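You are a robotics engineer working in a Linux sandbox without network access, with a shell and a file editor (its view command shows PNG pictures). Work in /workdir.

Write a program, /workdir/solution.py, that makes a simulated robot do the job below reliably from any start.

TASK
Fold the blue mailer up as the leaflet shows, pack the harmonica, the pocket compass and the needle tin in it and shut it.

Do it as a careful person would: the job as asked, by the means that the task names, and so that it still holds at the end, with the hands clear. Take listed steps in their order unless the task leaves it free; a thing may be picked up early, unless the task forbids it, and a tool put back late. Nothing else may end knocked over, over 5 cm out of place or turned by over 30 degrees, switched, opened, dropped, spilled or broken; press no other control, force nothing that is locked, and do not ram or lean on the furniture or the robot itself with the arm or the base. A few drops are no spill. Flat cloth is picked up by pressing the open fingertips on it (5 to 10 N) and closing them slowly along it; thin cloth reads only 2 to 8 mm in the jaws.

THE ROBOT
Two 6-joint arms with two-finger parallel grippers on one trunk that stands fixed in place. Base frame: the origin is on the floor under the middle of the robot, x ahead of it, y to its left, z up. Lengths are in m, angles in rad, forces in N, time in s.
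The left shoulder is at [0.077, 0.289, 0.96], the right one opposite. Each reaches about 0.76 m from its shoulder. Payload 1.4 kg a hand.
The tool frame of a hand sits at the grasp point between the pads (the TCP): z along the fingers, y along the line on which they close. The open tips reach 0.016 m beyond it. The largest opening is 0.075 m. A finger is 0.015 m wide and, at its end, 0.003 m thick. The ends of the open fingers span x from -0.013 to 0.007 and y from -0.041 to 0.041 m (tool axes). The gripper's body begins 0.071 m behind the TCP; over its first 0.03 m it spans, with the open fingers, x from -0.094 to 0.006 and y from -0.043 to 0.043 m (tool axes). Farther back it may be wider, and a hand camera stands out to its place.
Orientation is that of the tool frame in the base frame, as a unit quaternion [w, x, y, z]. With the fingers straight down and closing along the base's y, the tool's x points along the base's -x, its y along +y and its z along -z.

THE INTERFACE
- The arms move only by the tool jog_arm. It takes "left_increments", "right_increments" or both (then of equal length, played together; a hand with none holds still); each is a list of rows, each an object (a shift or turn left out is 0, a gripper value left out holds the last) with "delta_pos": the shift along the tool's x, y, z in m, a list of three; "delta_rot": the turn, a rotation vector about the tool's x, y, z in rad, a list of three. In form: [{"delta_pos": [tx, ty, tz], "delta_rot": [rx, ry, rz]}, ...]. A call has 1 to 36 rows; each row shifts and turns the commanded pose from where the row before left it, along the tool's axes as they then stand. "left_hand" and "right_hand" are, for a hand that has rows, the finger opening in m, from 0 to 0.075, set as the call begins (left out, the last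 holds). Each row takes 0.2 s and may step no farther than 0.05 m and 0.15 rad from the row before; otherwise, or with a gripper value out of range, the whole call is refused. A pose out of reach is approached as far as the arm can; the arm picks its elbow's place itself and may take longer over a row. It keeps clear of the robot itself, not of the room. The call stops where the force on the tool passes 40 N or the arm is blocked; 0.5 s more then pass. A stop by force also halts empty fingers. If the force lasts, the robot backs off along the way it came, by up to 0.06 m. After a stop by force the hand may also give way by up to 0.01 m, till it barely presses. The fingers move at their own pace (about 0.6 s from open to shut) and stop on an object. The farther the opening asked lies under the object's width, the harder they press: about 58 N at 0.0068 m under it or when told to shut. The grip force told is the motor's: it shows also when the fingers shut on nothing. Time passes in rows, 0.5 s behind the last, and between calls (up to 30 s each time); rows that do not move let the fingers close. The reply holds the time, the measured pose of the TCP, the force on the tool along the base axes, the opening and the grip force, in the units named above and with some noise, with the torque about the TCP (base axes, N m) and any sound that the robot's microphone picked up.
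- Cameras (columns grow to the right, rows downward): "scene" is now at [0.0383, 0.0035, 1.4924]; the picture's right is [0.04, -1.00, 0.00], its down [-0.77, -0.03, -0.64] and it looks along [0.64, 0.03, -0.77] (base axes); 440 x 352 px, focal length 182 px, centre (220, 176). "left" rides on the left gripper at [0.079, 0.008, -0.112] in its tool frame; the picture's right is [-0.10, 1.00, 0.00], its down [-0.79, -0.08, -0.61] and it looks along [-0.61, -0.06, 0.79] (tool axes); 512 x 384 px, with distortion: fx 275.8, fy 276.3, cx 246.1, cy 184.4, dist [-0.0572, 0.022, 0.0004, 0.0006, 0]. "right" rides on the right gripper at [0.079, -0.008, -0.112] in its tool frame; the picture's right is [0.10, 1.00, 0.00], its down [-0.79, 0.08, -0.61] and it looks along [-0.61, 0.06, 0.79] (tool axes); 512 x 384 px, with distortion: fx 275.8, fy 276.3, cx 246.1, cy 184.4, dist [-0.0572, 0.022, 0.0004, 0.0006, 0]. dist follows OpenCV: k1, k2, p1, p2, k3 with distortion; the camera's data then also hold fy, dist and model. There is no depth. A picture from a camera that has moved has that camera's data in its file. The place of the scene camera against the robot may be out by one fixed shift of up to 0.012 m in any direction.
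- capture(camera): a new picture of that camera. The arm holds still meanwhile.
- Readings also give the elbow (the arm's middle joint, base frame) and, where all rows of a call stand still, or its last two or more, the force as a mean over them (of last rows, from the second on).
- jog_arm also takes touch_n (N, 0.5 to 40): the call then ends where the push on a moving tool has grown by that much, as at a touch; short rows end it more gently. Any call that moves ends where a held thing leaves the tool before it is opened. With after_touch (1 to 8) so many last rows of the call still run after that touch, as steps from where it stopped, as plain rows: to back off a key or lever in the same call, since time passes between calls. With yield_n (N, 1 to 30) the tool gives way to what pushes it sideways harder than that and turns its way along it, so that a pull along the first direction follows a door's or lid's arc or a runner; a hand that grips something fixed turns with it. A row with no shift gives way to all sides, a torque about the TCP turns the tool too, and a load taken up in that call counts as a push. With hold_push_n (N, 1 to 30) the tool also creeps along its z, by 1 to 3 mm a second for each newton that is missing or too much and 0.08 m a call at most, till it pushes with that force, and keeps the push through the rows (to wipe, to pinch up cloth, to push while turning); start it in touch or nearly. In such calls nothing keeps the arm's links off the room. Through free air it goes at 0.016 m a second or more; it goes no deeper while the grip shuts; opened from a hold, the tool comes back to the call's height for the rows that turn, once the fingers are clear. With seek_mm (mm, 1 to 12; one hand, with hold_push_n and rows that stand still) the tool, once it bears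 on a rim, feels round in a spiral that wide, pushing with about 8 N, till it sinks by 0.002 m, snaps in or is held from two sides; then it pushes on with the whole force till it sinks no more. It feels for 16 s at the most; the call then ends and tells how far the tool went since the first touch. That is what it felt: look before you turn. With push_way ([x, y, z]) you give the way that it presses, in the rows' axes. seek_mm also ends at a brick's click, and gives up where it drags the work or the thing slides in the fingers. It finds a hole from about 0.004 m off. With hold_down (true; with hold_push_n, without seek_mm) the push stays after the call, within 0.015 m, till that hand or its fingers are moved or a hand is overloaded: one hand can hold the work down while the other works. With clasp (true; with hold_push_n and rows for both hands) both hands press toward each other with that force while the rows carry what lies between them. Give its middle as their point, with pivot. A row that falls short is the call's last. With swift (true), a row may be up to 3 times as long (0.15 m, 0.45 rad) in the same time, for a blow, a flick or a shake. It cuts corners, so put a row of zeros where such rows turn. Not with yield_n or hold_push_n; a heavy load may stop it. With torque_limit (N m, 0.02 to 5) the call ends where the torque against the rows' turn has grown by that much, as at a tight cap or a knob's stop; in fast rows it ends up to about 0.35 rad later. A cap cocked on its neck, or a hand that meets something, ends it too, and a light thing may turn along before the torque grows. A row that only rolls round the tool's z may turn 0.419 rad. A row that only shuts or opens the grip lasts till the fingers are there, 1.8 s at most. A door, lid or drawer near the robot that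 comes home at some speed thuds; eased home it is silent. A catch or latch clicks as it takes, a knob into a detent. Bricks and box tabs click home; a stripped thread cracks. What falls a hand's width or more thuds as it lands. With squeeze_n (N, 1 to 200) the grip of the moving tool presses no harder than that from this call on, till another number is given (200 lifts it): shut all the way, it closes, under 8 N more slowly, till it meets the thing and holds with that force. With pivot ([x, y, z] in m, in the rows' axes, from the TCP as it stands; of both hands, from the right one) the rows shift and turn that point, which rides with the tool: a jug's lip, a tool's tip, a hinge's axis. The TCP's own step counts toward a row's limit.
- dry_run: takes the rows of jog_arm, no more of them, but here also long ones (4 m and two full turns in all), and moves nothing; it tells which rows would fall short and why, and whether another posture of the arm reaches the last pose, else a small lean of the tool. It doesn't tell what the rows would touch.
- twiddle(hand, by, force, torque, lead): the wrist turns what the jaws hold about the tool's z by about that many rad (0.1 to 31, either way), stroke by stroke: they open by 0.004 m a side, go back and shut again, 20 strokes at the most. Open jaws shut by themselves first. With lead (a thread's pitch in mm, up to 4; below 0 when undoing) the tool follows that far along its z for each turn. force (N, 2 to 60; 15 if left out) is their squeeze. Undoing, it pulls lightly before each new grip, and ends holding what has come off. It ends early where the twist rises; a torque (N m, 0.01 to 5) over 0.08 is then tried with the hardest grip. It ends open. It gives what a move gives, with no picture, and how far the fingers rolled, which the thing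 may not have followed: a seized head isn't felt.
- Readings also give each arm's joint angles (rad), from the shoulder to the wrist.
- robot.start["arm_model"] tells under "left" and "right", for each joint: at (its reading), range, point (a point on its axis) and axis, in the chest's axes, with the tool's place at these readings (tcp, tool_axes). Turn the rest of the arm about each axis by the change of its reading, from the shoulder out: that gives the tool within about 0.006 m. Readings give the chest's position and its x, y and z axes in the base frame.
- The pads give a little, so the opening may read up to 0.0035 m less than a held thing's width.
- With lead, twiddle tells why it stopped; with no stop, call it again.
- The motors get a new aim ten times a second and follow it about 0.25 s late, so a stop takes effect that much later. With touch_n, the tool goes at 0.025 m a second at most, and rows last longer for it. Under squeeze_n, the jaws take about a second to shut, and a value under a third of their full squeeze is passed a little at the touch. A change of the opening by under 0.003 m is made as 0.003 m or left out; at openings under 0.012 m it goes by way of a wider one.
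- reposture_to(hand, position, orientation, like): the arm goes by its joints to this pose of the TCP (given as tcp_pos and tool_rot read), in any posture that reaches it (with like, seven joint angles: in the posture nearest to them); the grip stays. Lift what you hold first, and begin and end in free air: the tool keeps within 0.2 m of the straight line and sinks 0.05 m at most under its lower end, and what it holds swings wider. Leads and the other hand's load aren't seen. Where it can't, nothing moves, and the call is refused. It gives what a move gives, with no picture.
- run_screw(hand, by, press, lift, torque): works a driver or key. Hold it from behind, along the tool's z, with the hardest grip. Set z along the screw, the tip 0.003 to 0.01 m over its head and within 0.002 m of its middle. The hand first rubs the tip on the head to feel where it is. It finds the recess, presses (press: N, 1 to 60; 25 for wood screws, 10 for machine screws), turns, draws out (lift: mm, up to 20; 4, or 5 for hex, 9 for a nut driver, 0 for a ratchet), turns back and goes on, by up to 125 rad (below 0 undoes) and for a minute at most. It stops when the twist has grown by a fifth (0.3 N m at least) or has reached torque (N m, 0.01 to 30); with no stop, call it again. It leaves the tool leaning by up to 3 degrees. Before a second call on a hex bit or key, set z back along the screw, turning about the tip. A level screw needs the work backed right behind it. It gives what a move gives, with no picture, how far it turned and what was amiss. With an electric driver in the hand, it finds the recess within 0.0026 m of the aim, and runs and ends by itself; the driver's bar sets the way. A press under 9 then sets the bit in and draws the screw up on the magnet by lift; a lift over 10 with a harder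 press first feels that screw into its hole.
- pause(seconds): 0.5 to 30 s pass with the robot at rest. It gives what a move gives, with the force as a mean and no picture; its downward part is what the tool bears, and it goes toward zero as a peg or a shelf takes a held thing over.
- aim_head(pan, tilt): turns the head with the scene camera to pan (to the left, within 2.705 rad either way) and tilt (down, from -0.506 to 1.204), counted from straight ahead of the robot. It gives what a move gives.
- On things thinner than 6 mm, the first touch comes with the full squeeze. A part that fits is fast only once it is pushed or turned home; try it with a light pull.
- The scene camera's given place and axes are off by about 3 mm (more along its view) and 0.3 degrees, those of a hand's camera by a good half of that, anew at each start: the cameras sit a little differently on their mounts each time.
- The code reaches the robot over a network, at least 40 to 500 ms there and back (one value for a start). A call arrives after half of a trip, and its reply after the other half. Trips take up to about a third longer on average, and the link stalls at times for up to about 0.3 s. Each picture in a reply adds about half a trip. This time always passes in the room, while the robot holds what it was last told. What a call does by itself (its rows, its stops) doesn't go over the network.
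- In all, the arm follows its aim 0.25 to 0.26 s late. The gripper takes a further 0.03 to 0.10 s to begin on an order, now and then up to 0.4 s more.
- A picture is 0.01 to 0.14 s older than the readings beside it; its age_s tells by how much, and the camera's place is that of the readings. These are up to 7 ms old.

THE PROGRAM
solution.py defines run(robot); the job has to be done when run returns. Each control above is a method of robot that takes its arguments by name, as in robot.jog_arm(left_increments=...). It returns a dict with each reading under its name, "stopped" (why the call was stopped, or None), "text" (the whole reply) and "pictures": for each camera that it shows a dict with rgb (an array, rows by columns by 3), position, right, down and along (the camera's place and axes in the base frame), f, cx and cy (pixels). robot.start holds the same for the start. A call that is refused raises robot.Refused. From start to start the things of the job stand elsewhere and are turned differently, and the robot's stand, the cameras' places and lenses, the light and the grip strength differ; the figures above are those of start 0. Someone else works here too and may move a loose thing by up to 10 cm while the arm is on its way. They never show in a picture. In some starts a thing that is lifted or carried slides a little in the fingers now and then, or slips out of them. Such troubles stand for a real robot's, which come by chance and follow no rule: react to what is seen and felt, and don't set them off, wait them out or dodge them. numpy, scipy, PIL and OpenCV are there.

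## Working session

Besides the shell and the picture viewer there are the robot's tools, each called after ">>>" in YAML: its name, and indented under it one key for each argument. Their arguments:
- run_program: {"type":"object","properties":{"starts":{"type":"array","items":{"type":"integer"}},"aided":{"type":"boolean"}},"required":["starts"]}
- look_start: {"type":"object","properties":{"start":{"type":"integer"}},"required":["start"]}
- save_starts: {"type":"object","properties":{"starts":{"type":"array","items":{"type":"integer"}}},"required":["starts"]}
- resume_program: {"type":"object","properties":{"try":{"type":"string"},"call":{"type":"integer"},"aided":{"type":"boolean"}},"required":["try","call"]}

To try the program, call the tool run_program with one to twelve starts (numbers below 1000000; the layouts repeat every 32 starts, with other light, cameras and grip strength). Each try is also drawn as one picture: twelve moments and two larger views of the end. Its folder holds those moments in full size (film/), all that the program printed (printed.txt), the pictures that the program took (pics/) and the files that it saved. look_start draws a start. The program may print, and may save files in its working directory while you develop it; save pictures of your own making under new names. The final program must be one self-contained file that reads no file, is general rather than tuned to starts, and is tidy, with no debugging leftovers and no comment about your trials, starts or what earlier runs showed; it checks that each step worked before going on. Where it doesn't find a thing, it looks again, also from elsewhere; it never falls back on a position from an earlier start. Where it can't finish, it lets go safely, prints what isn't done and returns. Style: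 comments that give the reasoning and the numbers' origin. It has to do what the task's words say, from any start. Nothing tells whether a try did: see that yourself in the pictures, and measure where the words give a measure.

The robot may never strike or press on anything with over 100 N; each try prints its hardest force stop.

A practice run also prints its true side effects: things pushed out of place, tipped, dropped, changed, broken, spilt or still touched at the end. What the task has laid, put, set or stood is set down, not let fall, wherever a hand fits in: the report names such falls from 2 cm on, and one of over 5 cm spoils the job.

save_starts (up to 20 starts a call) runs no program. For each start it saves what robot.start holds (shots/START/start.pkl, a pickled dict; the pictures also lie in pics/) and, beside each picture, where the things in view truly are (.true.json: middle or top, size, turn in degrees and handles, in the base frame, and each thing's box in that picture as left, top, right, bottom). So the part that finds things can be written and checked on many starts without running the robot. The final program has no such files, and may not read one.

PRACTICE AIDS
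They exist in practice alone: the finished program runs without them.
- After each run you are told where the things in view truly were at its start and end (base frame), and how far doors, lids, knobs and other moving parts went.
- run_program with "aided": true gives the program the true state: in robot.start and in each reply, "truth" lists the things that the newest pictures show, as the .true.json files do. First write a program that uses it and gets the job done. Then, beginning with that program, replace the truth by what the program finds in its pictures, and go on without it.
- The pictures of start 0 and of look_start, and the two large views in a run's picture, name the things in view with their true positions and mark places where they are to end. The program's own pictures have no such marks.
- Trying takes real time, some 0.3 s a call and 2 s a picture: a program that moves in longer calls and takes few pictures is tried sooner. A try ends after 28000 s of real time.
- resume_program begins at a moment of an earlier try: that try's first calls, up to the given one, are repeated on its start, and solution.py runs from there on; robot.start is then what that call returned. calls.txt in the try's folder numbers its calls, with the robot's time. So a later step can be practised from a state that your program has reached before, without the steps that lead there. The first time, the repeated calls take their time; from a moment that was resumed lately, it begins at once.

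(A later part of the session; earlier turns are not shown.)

```bash
cd /workdir && ls && wc -l dev/*.py && cat mk.sh && cat dev/a_base.py dev/b_arm.py
```

```text
__pycache__
cal1.py
cal2.py
cal3.py
cal4.py
dev
flat1.py
flat2.py
fm.sh
geo.py
kin.py
kp.py
last.sh
lib.py
mk.sh
mont.py
off.py
old
p1.py
p2.py
p3.py
p4.py
p5.py
pics
plan.py
rect.py
room.py
runs
shots
solution.py
start0
t1.py
tab.py
top.py
v
  133 dev/a_base.py
  277 dev/b_arm.py
   98 dev/c_box.py
  264 dev/d_see.py
   18 dev/e1.py
   15 dev/e10.py
   15 dev/e11.py
   14 dev/e12.py
   10 dev/e13.py
   17 dev/e14.py
   20 dev/e15.py
   10 dev/e16.py
   31 dev/e17.py
   32 dev/e18.py
   25 dev/e19.py
    7 dev/e2.py
   12 dev/e20.py
   46 dev/e21.py
   18 dev/e22.py
   13 dev/e23.py
   13 dev/e3.py
   29 dev/e4.py
   25 dev/e5.py
   28 dev/e6.py
   11 dev/e7.py
   13 dev/e8.py
   15 dev/e9.py
   66 dev/log.py
  446 dev/m_job.py
   53 dev/x_util.py
 1774 total
#!/bin/bash
# usage: mk.sh experiment [state file]
cd /workdir; (cat dev/[a-w]_*.py dev/x_util.py dev/$1.py; echo "RESUME = '$(cat ${2:-/dev/null})'"; cat dev/log.py) > solution.py; python3 -m py_compile solution.py; [ -n "$2" ] && echo "resume $(dirname $2) call $(cut -d' ' -f1 $2)"
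import copy
import functools
import re

import numpy as np
import cv2
from scipy.ndimage import map_coordinates
from scipy.spatial import cKDTree
from scipy.spatial.transform import Rotation

MM = 0.001
DEG = np.pi / 180
UP = np.array([0.0, 0.0, 1.0])
DOWN = np.diag([-1.0, 1.0, -1.0])   # fingers down, the hand's camera toward the robot
TABLE = 0.74


class Trouble(Exception):
    """A step has failed in a way that the program can't mend."""


def turn(axis, angle):
    """Rotation matrix about a unit axis (Rodrigues)."""
    x, y, z = axis
    k = np.array([[0, -z, y], [z, 0, -x], [-y, x, 0]])
    return np.eye(3) + np.sin(angle) * k + (1 - np.cos(angle)) * k @ k


def rot_x(deg):
    return turn((1, 0, 0), deg * DEG)


def rot_y(deg):
    return turn((0, 1, 0), deg * DEG)


def rot_z(deg):
    return turn((0, 0, 1), deg * DEG)


def rot_of(vec):
    angle = np.linalg.norm(vec)
    return turn(vec / angle, angle) if angle > 1e-12 else np.eye(3)


def vec_of(rot):
    if np.trace(rot) > 2.9999:
        return np.array([rot[2, 1] - rot[1, 2], rot[0, 2] - rot[2, 0], rot[1, 0] - rot[0, 1]]) / 2
    return cv2.Rodrigues(np.ascontiguousarray(rot))[0].ravel()


def rot_of_quat(q):
    return Rotation.from_quat([q[1], q[2], q[3], q[0]]).as_matrix()


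def unit(v):
    v = np.asarray(v, float)
    return v / np.linalg.norm(v, axis=-1, keepdims=True)


def six(v):
    return np.r_[v, np.zeros(6 - len(v))]


def wrap(deg):
    return (deg + 180) % 360 - 180


def cross(a, b):
    return a[..., [1, 2, 0]] * b[..., [2, 0, 1]] - a[..., [2, 0, 1]] * b[..., [1, 2, 0]]


class Chain:
    """Kinematics of one arm from robot.start['arm_model']."""
    MOVING = [0, 1, 3, 4, 5, 6]   # the third of the seven listed joints has no range

    def __init__(self, start, hand):
        model = start['arm_model'][hand]
        chest = np.array(start['chest position'])
        self.at = np.array(model['at'])[self.MOVING]
        self.low, self.high = np.array(model['range'])[self.MOVING].T
        self.point = np.array(model['point'])[self.MOVING] + chest
        self.axis = unit(np.array(model['axis'])[self.MOVING])
        self.tcp = np.array(model['tcp']) + chest
        self.rot = Rotation.from_matrix(np.array(model['tool_axes']).T).as_matrix()

    def corrected(self, error):
        """The same arm with its joints' zeros off by error[:6], its foot shifted by error[6:9] and tilted by the rest."""
        twin, tilt, foot = copy.copy(self), rot_of(error[9:]), self.point[0]
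        twin.at = self.at - error[:6]
        twin.point, twin.tcp = ((p - foot) @ tilt.T + foot + error[6:9] for p in (self.point, self.tcp))
        twin.axis, twin.rot = self.axis @ tilt.T, tilt @ self.rot
        return twin

    def links(self, q):
        rot, shift, points, axes = np.eye(3), np.zeros(3), [], []
        for point, axis, angle in zip(self.point, self.axis, q - self.at):
            points.append(rot @ point + shift)
            axes.append(rot @ axis)
            step = turn(axis, angle)
            shift = shift + rot @ (point - step @ point)
            rot = rot @ step
        return rot @ self.tcp + shift, rot @ self.rot, np.array(points), np.array(axes)

    def pose(self, q):
        return self.links(q)[:2]

    def jacobian(self, q, tip=np.zeros(3)):
        """How a point of the tool shifts, and the tool turns, with each joint."""
        pos, rot, points, axes = self.links(q)
        return np.vstack([cross(axes, pos + rot @ tip - points).T, axes.T])

    def solve(self, pos, rot, q, margin=0.0, rounds=30):
        """Joint angles for a pose, from q on, and the miss in m (a turn counts 0.2 m a rad)."""
        for _ in range(rounds):
            p, r, points, axes = self.links(q)
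            miss = np.r_[pos - p, 0.2 * vec_of(rot @ r.T)]
            if np.linalg.norm(miss) < 5e-5:
                break
            jac = np.vstack([cross(axes, p - points).T, 0.2 * axes.T])
            step = np.linalg.solve(jac.T @ jac + 5e-5 * np.eye(6), jac.T @ miss)
            step *= min(1.0, 0.5 / np.abs(step).max())
            q = np.clip(q + step, self.low + margin, self.high - margin)
        return q, np.linalg.norm(miss)

    def posture(self, pos, rot, margin=0.0):
        """As solve, but from scratch: elbow up, the arm turned toward where the wrist has to be."""
        wrist = pos + rot @ np.array([-0.044, 0.0, -0.166]) - self.point[0]
        q = np.array([np.arctan2(wrist[1], wrist[0]) * self.axis[0, 2], 0.6, 1.7, 0.7, np.pi / 2, 0.0])
        _, r, _, axes = self.links(q)
        spin = vec_of(rot @ r.T)
        q[5] = np.clip(spin @ axes[5], self.low[5], self.high[5])
        return self.solve(pos, rot, q, margin)


@functools.lru_cache(64)
def hand_balls(opening, side):
    """The hand as balls (x, y, z, radius in m, tool axes): fingers, slide, motors, camera on its rod."""
    balls = []
    for y in (-1, 1):
        for x, z, r in ((1, 11, 3), (-2, 2, 5), (-12, -6, 4), (-2, -12, 7), (-24, -17, 6), (-4, -28, 9), (-20, -32, 9),
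                        (-38, -33, 8), (-5, -48, 11), (-28, -50, 11), (-50, -50, 11), (-70, -54, 11), (-85, -58, 10)):
            balls.append((x, y * (opening / MM / 2 + r * 0.9), z, r))
        balls += [(x, 32 * y, -76, 15) for x in (-16, -44, -72)]
    balls += [(-12, 0, -76, 16), (-76, 0, -76, 16)] + [(-44, 0, z, 32) for z in (-95, -125, -155, -185)]
    balls += [(x, 6 * side, -122, 8) for x in (0, 20, 40, 60)] + [(89, 9 * side, -125, 23)]
    return np.array(balls) * MM


def room_between(a, b):
    return (np.linalg.norm(a[:, None, :3] - b[None, :, :3], axis=2) - a[:, None, 3] - b[None, :, 3]).min()


class Arm:
    """One arm: what it reads, what it was told, and how both differ from where it truly is."""
    STIFFNESS = np.array([80.0, 80.0, 80.0, 10.0, 10.0, 10.0])      # N m / rad
    FRICTION = np.array([0.25, 1.25, 0.7, 0.6, 0.6, 0.55]) * DEG
    load = np.zeros((0, 4))   # what the hand carries, as balls
    PLAY = np.array([0.13, 0.05, 0.0, 0.02, 0.05, 0.08]) * DEG

    def __init__(self, start, hand):
        self.hand = hand
        self.side = 1 if hand == 'left' else -1
        self.nominal = Chain(start, hand)
        self.correct(np.zeros(12))
        self.q_told = np.array(start[hand + '_joint angles'])[Chain.MOVING]
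        self.read(start)
        self.band = np.array([-self.FRICTION, self.FRICTION])
        self.opening = self.gap
        self.anchor()
        self.relax()

    def correct(self, error):
        self.error, self.chain = error, self.nominal.corrected(error)

    def angles(self, pos, rot, near):
        """The links' angles from a pose as read: each trails its motor by the gear's play."""
        q = self.nominal.solve(pos, rot, near, rounds=4)[0]
        return q - self.PLAY * np.tanh((self.q_told - q) / (0.1 * DEG))

    def read(self, reply):
        q = np.array(reply[self.hand + '_joint angles'])[Chain.MOVING]
        self.read_pos = np.array(reply[self.hand + '_tcp_pos'])
        self.read_rot = rot_of_quat(reply[self.hand + '_tool_rot'])
        self.q = self.angles(self.read_pos, self.read_rot, q)
        self.gap = reply[self.hand + '_finger_gap']
        self.force = np.array(reply[self.hand + '_ft_force'])
        self.grip = reply[self.hand + '_gripper_force']

    def anchor(self):
        """At the start and after a stop, the commanded pose is the measured one."""
        self.told = self.read_pos.copy(), self.read_rot.copy()
        self.q_told = self.q.copy()

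    def relax(self):
        """Aim at where the arm is, and push no more."""
        self.q_aim = self.q.copy()
        self.lead = np.zeros(6)
        self.push = np.zeros(6)
        self.tip = np.zeros(3)

    def pose(self, q=None, tip=np.zeros(3)):
        pos, rot = self.chain.pose(self.q if q is None else q)
        return pos + rot @ tip, rot

    def lag(self):
        """Shift and turn that would take the working point from where it is to where it is aimed."""
        (pos, rot), (aim_pos, aim_rot) = self.pose(tip=self.tip), self.pose(self.q_aim, self.tip)
        return np.r_[aim_pos - pos, vec_of(aim_rot @ rot.T)]

    def lacking(self, *ways):
        """The further push along these ways (unit shifts or turns) that would make up the lag along them."""
        ways = np.array([np.r_[way, np.zeros(6 - len(way))] for way in ways])
        jac = ways @ self.chain.jacobian(self.q, self.tip)
        return np.linalg.solve(jac / self.STIFFNESS @ jac.T, ways @ self.lag())

    def balls(self, q=None, opening=None):
        """The hand, wrist and forearm as balls in the base frame."""
        pos, rot, points, _ = self.chain.links(self.q_aim if q is None else q)
        hand = np.vstack([hand_balls(self.opening if opening is None else opening, self.side), self.load])
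        hand[:, :3] = hand[:, :3] @ rot.T + pos
        links = [np.r_[points[4], 0.036], np.r_[points[3], 0.042]]
        links += [np.r_[points[3] + s * (points[2] - points[3]), 0.045] for s in (0.25, 0.5)]
        return np.vstack([hand, links])

    def posture(self, pos, rot, tip=np.zeros(3), near=None):
        """Joint readings that put a point of the tool at a true pose."""
        tcp = pos - rot @ tip
        q, miss = self.chain.posture(tcp, rot) if near is None else self.chain.solve(tcp, rot, near)
        if miss > 2 * MM:
            raise Trouble('the %s hand cannot reach %s (%.0f mm)' % (self.hand, np.round(pos, 3), miss / MM))
        return q

    def between(self, postures):
        """Postures from one to the next, a row apart (well under a row's 0.05 m and 0.15 rad)."""
        path = []
        for a, b in zip(postures, postures[1:]):
            speeds = np.array([self.chain.jacobian(a + s * (b - a)) @ (b - a) for s in (0, 0.5, 1)])
            rows = max(np.linalg.norm(speeds[:, :3], axis=1).max() / 0.03, np.linalg.norm(speeds[:, 3:], axis=1).max() / 0.11)
            path += list(np.linspace(a, b, int(rows) + 2)[1:])
        return path

    def learn(self, before):
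        """A joint that has just slid in free air rests at the edge of its friction: note how far that lags."""
        moved, lag = self.q - before, self.wanted() - self.q
        for j in np.nonzero(np.abs(moved) > 0.12 * DEG)[0]:
            self.band[int(moved[j] > 0), j] = lag[j]
        half = np.clip((self.band[1] - self.band[0]) / 2, 0.5 * self.FRICTION, 2 * self.FRICTION)
        self.band = self.band.mean(0) + np.array([-half, half])

    def wanted(self):
        torque = self.chain.jacobian(self.q_aim, self.tip).T @ self.push
        return np.clip(self.q_aim + self.lead + torque / self.STIFFNESS, self.chain.low + 0.01, self.chain.high - 0.01)

    def row(self):
        self.q_told = self.wanted()
        pos, rot = self.nominal.pose(self.q_told)
        old_pos, old_rot = self.told
        shift, spin = old_rot.T @ (pos - old_pos), vec_of(old_rot.T @ rot)
        part = min(1.0, 0.049 / max(np.linalg.norm(shift), 1e-9), 0.148 / max(np.linalg.norm(spin), 1e-9))
        shift, spin = shift * part, spin * part
        self.told = old_pos + old_rot @ shift, old_rot @ rot_of(spin)
        return {'delta_pos': shift.tolist(), 'delta_rot': spin.tolist()}

    def step(self, q, push, tip):
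        self.lead = np.clip(self.lead + 6 * (q - self.q_aim), *self.band)
        self.q_aim, self.push, self.tip = q, push, tip
        return self.row()


class Way:
    """A path for a point of the tool (mm, tool axes), with the push (N, N m) that it is to exert on the way."""

    def __init__(self, arm, tip=(0, 0, 0), speed=0.03):
        self.arm, self.speed = arm, speed
        self.tip = np.array(tip) * MM
        self.q, self.push = arm.q_aim, arm.push
        self.pos, self.rot = arm.pose(self.q, self.tip)
        self.steps = []

    def to(self, pos=None, rot=None, push=None, speed=None, rows=1):
        pos = self.pos if pos is None else np.asarray(pos, float)
        rot = self.rot if rot is None else rot
        push = self.push if push is None else np.r_[push, np.zeros(6 - len(push))]
        speed = speed or self.speed
        spin = vec_of(self.rot.T @ rot)
        n = int(np.ceil(max(rows, np.linalg.norm(pos - self.pos) / speed, np.linalg.norm(spin) / min(0.11, 10 * speed))))
        for s in np.arange(1, n + 1) / n:
            self.q = self.arm.posture(self.pos + s * (pos - self.pos), self.rot @ rot_of(s * spin), self.tip, self.q)
            self.steps.append((self.q, self.push + s * (push - self.push), self.tip))
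        self.pos, self.rot, self.push = pos, rot, push
        return self

    def stay(self, rows):
        self.steps += [(self.q, self.push, self.tip)] * rows
        return self

    def by(self, shift, **more):
        return self.to(self.pos + shift, **more)

    def swing(self, pos, rot):
        return self.through([self.arm.posture(pos, rot, self.tip)])

    def through(self, postures):
        """Through free air by the joints, which can't run into a joint's limit on the way."""
        self.push = np.zeros(6)
        self.steps += [(q, self.push, self.tip) for q in self.arm.between([self.q, *postures])]
        self.q = postures[-1]
        self.pos, self.rot = self.arm.pose(self.q, self.tip)
        return self


class Body:
    def __init__(self, robot):
        self.robot = robot
        self.left, self.right = self.arms = Arm(robot.start, 'left'), Arm(robot.start, 'right')
        self.heard = ''

    def other(self, arm):
        return self.right if arm is self.left else self.left

    def send(self, rows, openings=None, **options):
        args = {arm.hand + '_increments': r for arm, r in rows.items()}
        for arm, opening in (openings or {}).items():
            args[arm.hand + '_hand'] = arm.opening = float(opening)
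        reply = self.reply = self.robot.jog_arm(**args, **options)
        for arm in self.arms:
            arm.read(reply)
        self.heard += ' '.join(re.findall(r'heard: .*', reply['text']))
        for line in reply['text'].split('\n'):
            if not line.startswith(('t:', 'left_', 'right_', 'chest', 'head', 'left joints', 'right joints', 'stops so far')):
                print('   >>', reply['t'], line)
        for arm in rows:
            off = np.linalg.norm(arm.told[0] - arm.read_pos) / MM, np.linalg.norm(vec_of(arm.told[1].T @ arm.read_rot)) / DEG
            if off[0] > 150 or off[1] > 22:
                print('   .. %s ahead %.0f mm %.0f deg' % (arm.hand, *off), np.round((arm.q_told - arm.q) / DEG))
        if 'out of reach' in reply['text']:
            raise Trouble('a row fell short')
        if reply['stopped']:
            for arm in self.arms:
                arm.anchor()
        return reply['stopped']

    def follow(self, *ways, openings=None, **options):
        """Play the ways together. One stop may be a mere jolt in the force reading: both arms then take up their
        aims again. A second one means that something is in the way."""
        count, first, jolts = max(len(way.steps) for way in ways), 0, 0
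        while first < count:
            rows, least = {way.arm: [] for way in ways}, 1.0
            for i in range(first, min(first + 36, count)):
                for way in ways:
                    rows[way.arm].append(way.arm.step(*way.steps[min(i, len(way.steps) - 1)]))
                least = min(least, room_between(self.left.balls(), self.right.balls()))
            if least < 0.015:
                print('   !! hands near: %.0f mm' % (least / MM))
            if least < 0:
                raise Trouble('the hands would meet')
            stopped = self.send(rows, openings, **options)
            if not stopped:
                first, openings = first + 36, None
                continue
            jolts += 1
            if jolts > 1:
                for arm in self.arms:
                    arm.relax()
                raise Trouble(stopped)
            row = re.search(r'row (\d+)', stopped)
            first = min(count - 1, first + max(0, int(row.group(1)) - 2 if row else 0))
            for way in ways:
                way.arm.q_aim, way.arm.push, way.arm.tip = way.steps[min(first, len(way.steps) - 1)]
            self.send({arm: [arm.row() for _ in range(5)] for arm in self.arms})

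    def rest(self, *arms, rows=1, opening=None, **options):
        ways = [Way(arm, arm.tip / MM).stay(rows) for arm in arms]
        self.follow(*ways, openings=None if opening is None else dict.fromkeys(arms, opening), **options)

    def catch_up(self, arm, *ways, within=0.8 * MM, rounds=8, gain=0.8, most=14.0):
        """In contact: push on along these ways until the working point is where it was aimed."""
        ways = [np.r_[way, np.zeros(6 - len(way))] for way in ways]
        for _ in range(rounds):
            if np.abs(np.array(ways) @ (arm.lag() * [1, 1, 1, 0.1, 0.1, 0.1])).max() < within:
                return True
            arm.push = arm.push + gain * arm.lacking(*ways) @ ways
            if np.abs(np.array(ways) @ arm.push).max() > most:
                break
            self.rest(arm, rows=2)
        return False

    def settle(self, *arms, within=1.0 * MM, rounds=4):
        """In free air: nudge each joint across its friction until the hand is where it was aimed."""
        self.rest(*arms)
        for _ in range(rounds):
            before = {}
            for arm in arms:
                lag = arm.lag()
                if np.linalg.norm(lag[:3]) < within and np.linalg.norm(lag[3:]) < 1.2 * DEG:
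                    continue
                miss, behind = arm.q_aim - arm.q, arm.wanted() - arm.q
                lever = np.linalg.norm(arm.chain.jacobian(arm.q, arm.tip)[:3], axis=0) + 0.03
                for j in np.nonzero(np.abs(miss) * lever > 0.4 * within)[0]:
                    way = int(miss[j] > 0)
                    if (behind[j] - arm.band[way, j]) * miss[j] > 0:
                        arm.band[way, j] = behind[j]
                    arm.lead[j] = arm.band[way, j]
                before[arm] = arm.q
            if not before:
                break
            self.rest(*before, rows=2)
            for arm, q in before.items():
                arm.learn(q)
```

```bash
cd /workdir && cat dev/c_box.py dev/d_see.py
```

```text
CARD = 3.0   # mm; the creases lie in the middle of this thickness


class Panel:
    """A piece of the blank as it lies flat (mm): its crease, the way from there outward, and its outline.

    The outline starts and ends on the crease. u runs from the front wall to the lid, v to the left, w up."""

    def __init__(self, name, parent, outward, outline):
        self.name, self.parent = name, parent
        self.outline = np.c_[np.array(outline, float), np.zeros(len(outline))]
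        self.outward = np.array([*outward, 0.0])
        self.axis = cross(self.outward, UP)
        self.hinge = (self.outline[0] + self.outline[-1]) / 2 + UP * CARD / 2
        corners = self.outline[:, :2].astype(np.float32)
        grid = np.mgrid[-120:280:6, -222:222:6].reshape(2, -1).T.astype(float)
        grid = grid[((grid > corners.min(0)) & (grid < corners.max(0))).all(1)]
        points = [p for p in grid if cv2.pointPolygonTest(corners, tuple(p), False) > 0]
        for a, b in zip(corners, np.roll(corners, 1, axis=0)):
            points += list(np.linspace(a, b, int(np.linalg.norm(b - a) / 5) + 2))
        self.cloud = np.c_[points, np.full(len(points), CARD / 2)]


def blank_panels():
    def both_halves(half, mirror):
        return half + [(u * mirror[0], v * mirror[1]) for u, v in half[::-1]]

    def across_v(half):
        return both_halves(half, (1, -1))

    def across_u(half, side):
        return both_halves([(u, v * side) for u, v in half], (-1, 1))

    panels = [
        Panel('floor', None, (1, 0), across_v([(-51.5, 88.3), (51.5, 88.3)])),
        Panel('front wall', 'floor', (-1, 0), across_v([(-51.5, 85), (-114.3, 85), (-114.3, 11), (-105, 5)])),
        Panel('back wall', 'floor', (1, 0), across_v([(51.5, 85), (114.4, 85)])),
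        Panel('lid', 'back wall', (1, 0), across_v([(114.4, 77), (214.1, 77)])),
        Panel('tuck flap', 'lid', (1, 0),
              across_v([(214.1, 72.4), (250.9, 72.4), (259.8, 69.9), (266.8, 63.9), (271.2, 54.5)]))]
    ear = [(54.5, 85), (54.5, 129), (57.5, 132.4), (96.7, 132.5), (111, 107.7), (112.5, 85)]
    wing = [(116.5, 77), (117, 85), (124.7, 98.6), (135.3, 111.5), (148.6, 123.2), (160.7, 131.3), (189, 130.8), (207.9, 77)]
    for hand, side in (('left', 1), ('right', -1)):
        out = (0, side)
        panels += [
            Panel(hand + ' front ear', 'front wall', out, [(-u, v * side) for u, v in ear]),
            Panel(hand + ' back ear', 'back wall', out, [(u, v * side) for u, v in ear]),
            Panel(hand + ' outer wall', 'floor', out, across_u([(52.7, 88.3), (52.7, 151.3)], side)),
            Panel(hand + ' wall top', hand + ' outer wall', out, across_u([(48.8, 151.3), (48.8, 158.1)], side)),
            Panel(hand + ' inner wall', hand + ' wall top', out, across_u([(48.8, 158.1), (45.7, 219.6)], side)),
            Panel(hand + ' lid wing', 'lid', out, [(u, v * side) for u, v in wing])]
    return {panel.name: panel for panel in panels}


PANELS = blank_panels()
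CREASES = list(PANELS)[1:]


def carries(crease, name):
    """Whether a panel moves when this crease folds."""
    return name is not None and (name == crease or carries(crease, PANELS[name].parent))


class Mailer:
    """Where the mailer's floor lies (m, degrees) and how far each crease is folded (degrees)."""

    def __init__(self, x, y, yaw, folds=None):
        self.x, self.y, self.yaw = x, y, yaw
        self.folds = dict.fromkeys(CREASES, 0.0)
        self.folds.update(folds or {})

    def folded(self, folds):
        return Mailer(self.x, self.y, self.yaw, {**self.folds, **folds})

    def frame(self, name='floor'):
        """Turn and shift that take a panel from the flat drawing (in m) to the base frame."""
        panel = PANELS[name]
        if panel.parent is None:
            return rot_z(self.yaw), np.array([self.x, self.y, TABLE])
        rot, shift = self.frame(panel.parent)
        fold = turn(panel.axis, self.folds[name] * DEG)
        return rot @ fold, shift + rot @ (panel.hinge - fold @ panel.hinge) * MM

    def point(self, flat, name='floor'):
        rot, shift = self.frame(name)
        return np.asarray(flat, float) * MM @ rot.T + shift

    def way(self, flat, name='floor'):
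        return np.asarray(flat, float) @ self.frame(name)[0].T

    def local(self, point, name='floor'):
        rot, shift = self.frame(name)
        return (point - shift) @ rot / MM

    def cloud(self):
        return np.vstack([self.point(panel.cloud, name) for name, panel in PANELS.items()])


class Camera:
    """A camera, and by what shift and turn (its own axes) it sits otherwise than it is told to."""

    def __init__(self, start, name, arm=None):
        self.name, self.arm = name, arm
        self.error = np.zeros(6)
        self.doubt = np.array([1.5 * MM] * 3 + [0.2 * DEG] * 3 if arm else [8 * MM] * 3 + [0.4 * DEG] * 3)
        if arm:
            pos, rot = View.told_pose(start['pictures'][name])
            self.mount = arm.read_rot.T @ (pos - arm.read_pos), arm.read_rot.T @ rot


class View:
    """A picture with its camera's pose."""

    def __init__(self, camera, picture):
        self.camera = camera
        self.rgb = np.asarray(picture['rgb'])
        self.size = np.array(self.rgb.shape[1::-1])
        self.focal = np.array([picture['f'], picture.get('fy', picture['f'])])
        self.centre = np.array([picture['cx'], picture['cy']])
        self.dist = picture.get('dist', np.zeros(5))
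        red, _, blue = np.moveaxis(self.rgb.astype(np.float32), 2, 0)
        self.blueness = (blue - red) / (blue + red + 20)   # card about +0.3, wood -0.3, the hands 0, in light or shade
        self.told = self.told_pose(picture)
        if camera.arm:
            rot = self.told[1] @ camera.mount[1].T
            self.q = camera.arm.angles(self.told[0] - rot @ camera.mount[0], rot, camera.arm.q)
        self.slack = np.zeros(6)   # play in the joints, different in each picture
        self.marks = None
        self.place()

    @staticmethod
    def told_pose(picture):
        axes = np.array([picture['right'], picture['down'], picture['along']]).T
        return np.array(picture['position']), Rotation.from_matrix(axes).as_matrix()

    def place(self):
        pos, rot = self.told
        if self.camera.arm:
            pos, rot = self.camera.arm.pose(self.q, self.camera.mount[0])
            rot = rot @ self.camera.mount[1]
        error = self.camera.error + self.slack
        self.pos, self.rot = pos + rot @ error[:3], rot @ rot_of(error[3:])

    def project(self, points):
        """Pixels of points in the base frame; those behind the lens or far outside land far outside."""
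        local = (points - self.pos) @ self.rot
        depth = np.maximum(local[..., 2], 0.005)
        x, y = local[..., 0] / depth, local[..., 1] / depth
        k1, k2, p1, p2, _ = self.dist
        r2 = np.minimum(x * x + y * y, 2.0)
        gain = 1 + k1 * r2 + k2 * r2 * r2
        xy = np.clip(x * y, -1, 1)
        bent = np.stack([x * gain + 2 * p1 * xy + p2 * (r2 + 2 * np.minimum(x * x, 2)),
                         y * gain + 2 * p2 * xy + p1 * (r2 + 2 * np.minimum(y * y, 2))], -1)
        return bent * self.focal + self.centre

    def from_above(self, image, middle, half, step, height, outside=0):
        """The image laid onto a level plane: rows run along x and columns along y, around a middle."""
        span = np.arange(-round(half / step), round(half / step) + 1) * step
        x, y = np.meshgrid(middle[0] + span, middle[1] + span, indexing='ij')
        pixels = self.project(np.stack([x, y, np.full_like(x, height)], -1)).astype(np.float32)
        return cv2.remap(image, pixels[..., 0], pixels[..., 1], cv2.INTER_LINEAR, borderValue=outside)

    def shadow(self, mailer):
        """The pixels that the mailer would cover."""
        mask = np.zeros(self.size[::-1], np.uint8)
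        for name, panel in PANELS.items():
            ends = np.roll(panel.outline, -1, axis=0)
            rim = np.concatenate([np.linspace(a, b, 4, endpoint=False) for a, b in zip(panel.outline, ends)])
            pixels = self.project(mailer.point(np.vstack([rim, rim + UP * CARD]), name))
            cv2.fillConvexPoly(mask, cv2.convexHull(np.round(np.clip(pixels, -3e3, 3e3) * 8).astype(np.int32)), 1, shift=3)
        return mask


def rim_points():
    """Points every 4 mm along the cut edges of the blank: panel, place, way along the edge, way outward."""
    rows = []
    for index, panel in enumerate(PANELS.values()):
        for a, b in zip(panel.outline, panel.outline[1:]):
            length, along = np.linalg.norm(b - a), unit(b - a)
            outward = cross(along, UP)
            outward *= np.sign(outward @ (a - panel.outline.mean(0)))
            if panel.parent and length > 9:
                rows += [np.r_[index, a + s * along, along, outward] for s in np.linspace(3, length - 3, int(length / 4))]
    rows = np.array(rows)
    return rows[:, 0].astype(int), rows[:, 1:4], rows[:, 4:7], rows[:, 7:]


RIM_PANEL, RIM_PLACE, RIM_ALONG, RIM_OUTWARD = rim_points()
RIM_MOVED = np.array([[carries(crease, name) for crease in CREASES] for name in PANELS])[RIM_PANEL]


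def rim_frames(mailer):
    rots, shifts = (np.array(part)[RIM_PANEL] for part in zip(*(mailer.frame(name) for name in PANELS)))
    return rots, shifts


def mark_edges(view, mailer, reach):
    """Find, within reach (px) of where the model puts it, each bit of the outline that stands out against wood."""
    rots, shifts = rim_frames(mailer)
    place, along, outward = (np.einsum('nij,nj->ni', rots, part) for part in (RIM_PLACE * MM, RIM_ALONG, RIM_OUTWARD))
    sight, face = view.pos - place - shifts, rots[:, :, 2]
    # Of the card's two faces, the outline belongs to the far one where the cut edge is seen, else to the near one.
    upper = ((sight * face).sum(1) > 0) != ((sight * outward).sum(1) > 0)
    flat = RIM_PLACE + UP * np.where(upper, CARD - 0.2, 0.2)[:, None]
    points = np.einsum('nij,nj->ni', rots, flat * MM) + shifts
    pixels = view.project(points)
    normals = unit(view.project(points + along * MM) - pixels + 1e-9)[:, ::-1] * [1, -1]
    beyond = view.project(points + (outward + face * np.where(upper, 1, -1)[:, None]) * MM) - pixels
    normals *= np.sign((normals * beyond).sum(1))[:, None]

    def sample(image, offsets, order):
        at = pixels[:, None] + offsets[None, :, None] * normals[:, None]
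        return map_coordinates(image, [at[..., 1], at[..., 0]], order=order, cval=0)

    free = (sample(view.shadow(mailer), np.array([2.5, 4.5]), 0) == 0).all(1) & ((points - view.pos) @ view.rot[:, 2] > 0.03)
    free &= (np.abs(pixels - view.size / 2) < view.size / 2 - 4).all(1)
    offsets = np.arange(-reach - 3, reach + 3.1, 0.5)
    blue = sample(view.blueness, offsets, 1)
    drop = np.where((blue[:, :-12] > 0.1) & (blue[:, 12:] < -0.08), blue[:, 4:-8] - blue[:, 8:-4], 0)
    best = (drop * np.exp(-0.5 * (offsets[6:-6] / reach) ** 2)).argmax(1)
    weight = np.where(np.abs(np.arange(drop.shape[1]) - best[:, None]) <= 3, np.maximum(drop, 0), 0)
    found = pixels + normals * ((weight @ offsets[6:-6]) / (weight.sum(1) + 1e-9))[:, None]
    seen = np.nonzero(free & (drop.max(1) > 0.12))[0]
    view.marks = seen, flat[seen], found[seen], normals[seen]


def fit(mailer, views, doubts, prior, spread, slack=1.0, calibrate=False, rounds=3):
    """Move and fold the mailer until its outline lies on the views' marks (robust Gauss-Newton).

    doubts: how far x, y, yaw and each crease may be from the prior. spread: the miss (px) at which a mark counts half.
    slack: a factor on the play allowed to each picture's pose. With calibrate, the joints' zeros and the cameras'
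    mounts are fitted too. Returns the doubts that remain."""
    def state(m):
        return np.array([m.x, m.y, m.yaw, *m.folds.values()])

    cameras = list(dict.fromkeys(view.camera for view in views)) if calibrate else []
    for _ in range(rounds):
        away, sigma = [state(mailer) - state(prior)], [doubts]
        for camera in cameras:
            away += [camera.error, camera.arm.error if camera.arm else np.zeros(12)]
            sigma += [camera.doubt, np.r_[[2 * DEG] * 6, 8 * MM, 8 * MM, 4 * MM, [0.6 * DEG] * 3]]
        away += [view.slack for view in views]
        sigma += [np.array([0.6 * MM] * 3 + [0.15 * DEG] * 3) * slack] * len(views)
        away, sigma = np.concatenate(away), np.concatenate(sigma) + 1e-9
        normal, pull = np.eye(len(away)), -away / sigma
        rots, shifts = rim_frames(mailer)
        axes = np.array([UP] + [mailer.way(PANELS[name].axis, name) for name in CREASES])
        pivots = np.array([mailer.point((0, 0, 0))] + [mailer.point(PANELS[name].hinge, name) for name in CREASES])
        for index, view in enumerate(views):
            seen, flat, found, normals = view.marks
            points = np.einsum('nij,nj->ni', rots[seen], flat * MM) + shifts[seen]
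            pixels = view.project(points)
            miss = ((found - pixels) * normals).sum(1)
            slope = np.stack([((view.project(points + 1e-5 * e) - pixels) * normals).sum(1) / 1e-5 for e in np.eye(3)], 1)

            def turning(axes, pivots):
                return cross(points, slope) @ axes.T - slope @ cross(axes, pivots).T

            jac = np.zeros((len(seen), len(away)))
            jac[:, :2] = slope[:, :2]
            jac[:, 2:len(doubts)] = turning(axes, pivots) * DEG
            jac[:, 3:len(doubts)] *= RIM_MOVED[seen]
            by_camera = -np.c_[slope @ view.rot, turning(view.rot.T, np.tile(view.pos, (3, 1)))]
            first = len(doubts) + 18 * len(cameras) + 6 * index
            jac[:, first:first + 6] = by_camera
            if calibrate:
                first, arm = len(doubts) + 18 * cameras.index(view.camera), view.camera.arm
                jac[:, first:first + 6] = by_camera
                if arm:
                    _, _, joints, joint_axes = arm.chain.links(view.q)
                    jac[:, first + 6:first + 18] = -np.c_[turning(joint_axes, joints), slope, turning(np.eye(3), joints[[0] * 3])]
            # Neighbouring marks share their errors, so each counts as if it were good to 1 px only.
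            weight = 1 / (1 + (miss / spread) ** 2)
            jac *= sigma
            normal += jac.T @ (jac * weight[:, None])
            pull += jac.T @ (weight * miss)
            view.miss = miss
        step = np.linalg.solve(normal, pull) * sigma
        mailer.x, mailer.y, mailer.yaw, *folds = state(mailer) + step[:len(doubts)]
        mailer.folds = dict(zip(CREASES, folds))
        rest = iter(step[len(doubts):].reshape(-1, 6))
        for camera in cameras:
            camera.error, error = camera.error + next(rest), np.r_[next(rest), next(rest)]
            if camera.arm:
                camera.arm.correct(camera.arm.error + error)
        for view in views:
            view.slack = view.slack + next(rest)
            view.place()
    return (np.sqrt(np.diag(np.linalg.inv(normal))) * sigma)[:len(doubts)]


def doubts_of(shift=0.0, yaw=0.0, fold=0.0, creases=None):
    return np.array([shift, shift, yaw] + [(creases or {}).get(name, fold) for name in CREASES])


def search_flat(view, middle, half, yaws):
    """The flat blank's best match in a view laid onto the table, and the share of it that is seen blue there."""
    step, size = 5 * MM, 56
    blue = view.from_above(np.clip(view.blueness / 0.2, -1, 1), middle, half + size * step, step, TABLE + 2 * MM)
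    best = None
    for yaw in yaws:
        shape = np.zeros((2 * size + 1,) * 2, np.uint8)
        for panel in PANELS.values():
            corners = (panel.outline * MM @ rot_z(yaw).T)[:, 1::-1] / step + size
            cv2.fillPoly(shape, [np.round(corners * 8).astype(np.int32)], 1, shift=3)
        pattern = 2 * shape.astype(np.float32) - cv2.dilate(shape, np.ones((7, 7), np.uint8))
        _, score, _, (column, row) = cv2.minMaxLoc(cv2.matchTemplate(blue, pattern, cv2.TM_CCORR))
        if best is None or score > best[0]:
            share = (blue[row:row + len(shape), column:column + len(shape)][shape > 0] > 0.5).mean()
            centre = np.array(middle) + (np.array([row, column]) - (len(blue) - len(shape)) / 2) * step
            best = score, Mailer(*centre, yaw), share
    return best[1:]


def align(view, mailer):
    """Mark the flat blank's outline in a view whose camera may be centimetres and degrees from where it is read."""
    seen, _ = search_flat(view, (mailer.x, mailer.y), 0.08, mailer.yaw + np.arange(-12, 13, 2))
    spin = rot_z(mailer.yaw - seen.yaw)
    pos = mailer.point((0, 0, 0)) + spin @ (view.pos - seen.point((0, 0, 0)))
    view.slack = np.r_[view.rot.T @ (pos - view.pos), vec_of(view.rot.T @ spin @ view.rot)]
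    view.place()
    for reach in (14, 9, 5, 3):
        mark_edges(view, mailer, reach)
        fit(mailer, [view], doubts_of(), mailer, reach / 4, slack=30)
    view.slack = np.zeros(6)
    view.place()


def calibrate(mailer, views):
    prior = mailer.folded({})
    for spread in (30, 8, 2):
        fit(mailer, views, doubts_of(0.02, 3), prior, spread, calibrate=True, rounds=2)
    for view in views:
        mark_edges(view, mailer, 3)
    fit(mailer, views, doubts_of(0.02, 3), prior, 0.6, calibrate=True)


def tie_fingertips(views):
    """Shift the arm's tool to where its own camera sees the two open fingertips.

    The fingers are the only thing that is grey in all the views, so the views' median shows them alone."""
    view, camera, arm = views[0], views[0].camera, views[0].camera.arm
    grey = cv2.resize(np.median([np.abs(v.blueness) for v in views], axis=0), None, fx=4, fy=4, interpolation=cv2.INTER_CUBIC)
    view.slack = np.zeros(6)
    view.place()
    pos, rot = arm.pose(view.q)
    corners = pos + np.array([(6, -39, 14), (6, 39, 14)]) * MM @ rot.T
    found = []
    for column, row in np.round(4 * view.project(corners)).astype(int):
        patch = grey[row - 48:row + 64, column - 48:column + 48]
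        _, parts = cv2.connectedComponents((patch < np.percentile(patch, (3, 70)).mean()).astype(np.uint8))
        rows, columns = np.nonzero(parts == np.bincount(parts[-1], parts[-1] > 0).argmax())
        apex = np.array([columns[rows < rows.min() + 8].mean() + column - 48, rows.min() + row - 48])
        found.append((apex - 1.5) / 4)
    slope = np.stack([(view.project(corners + MM * way) - view.project(corners)).ravel() for way in rot.T], 1)
    shift = np.linalg.lstsq(slope, (np.array(found) - view.project(corners)).ravel(), rcond=None)[0]
    if np.linalg.norm(shift) < 8:
        arm.chain.tcp = arm.chain.tcp + arm.chain.rot @ shift * MM
        camera.error[:3] -= camera.mount[1].T @ shift * MM
```

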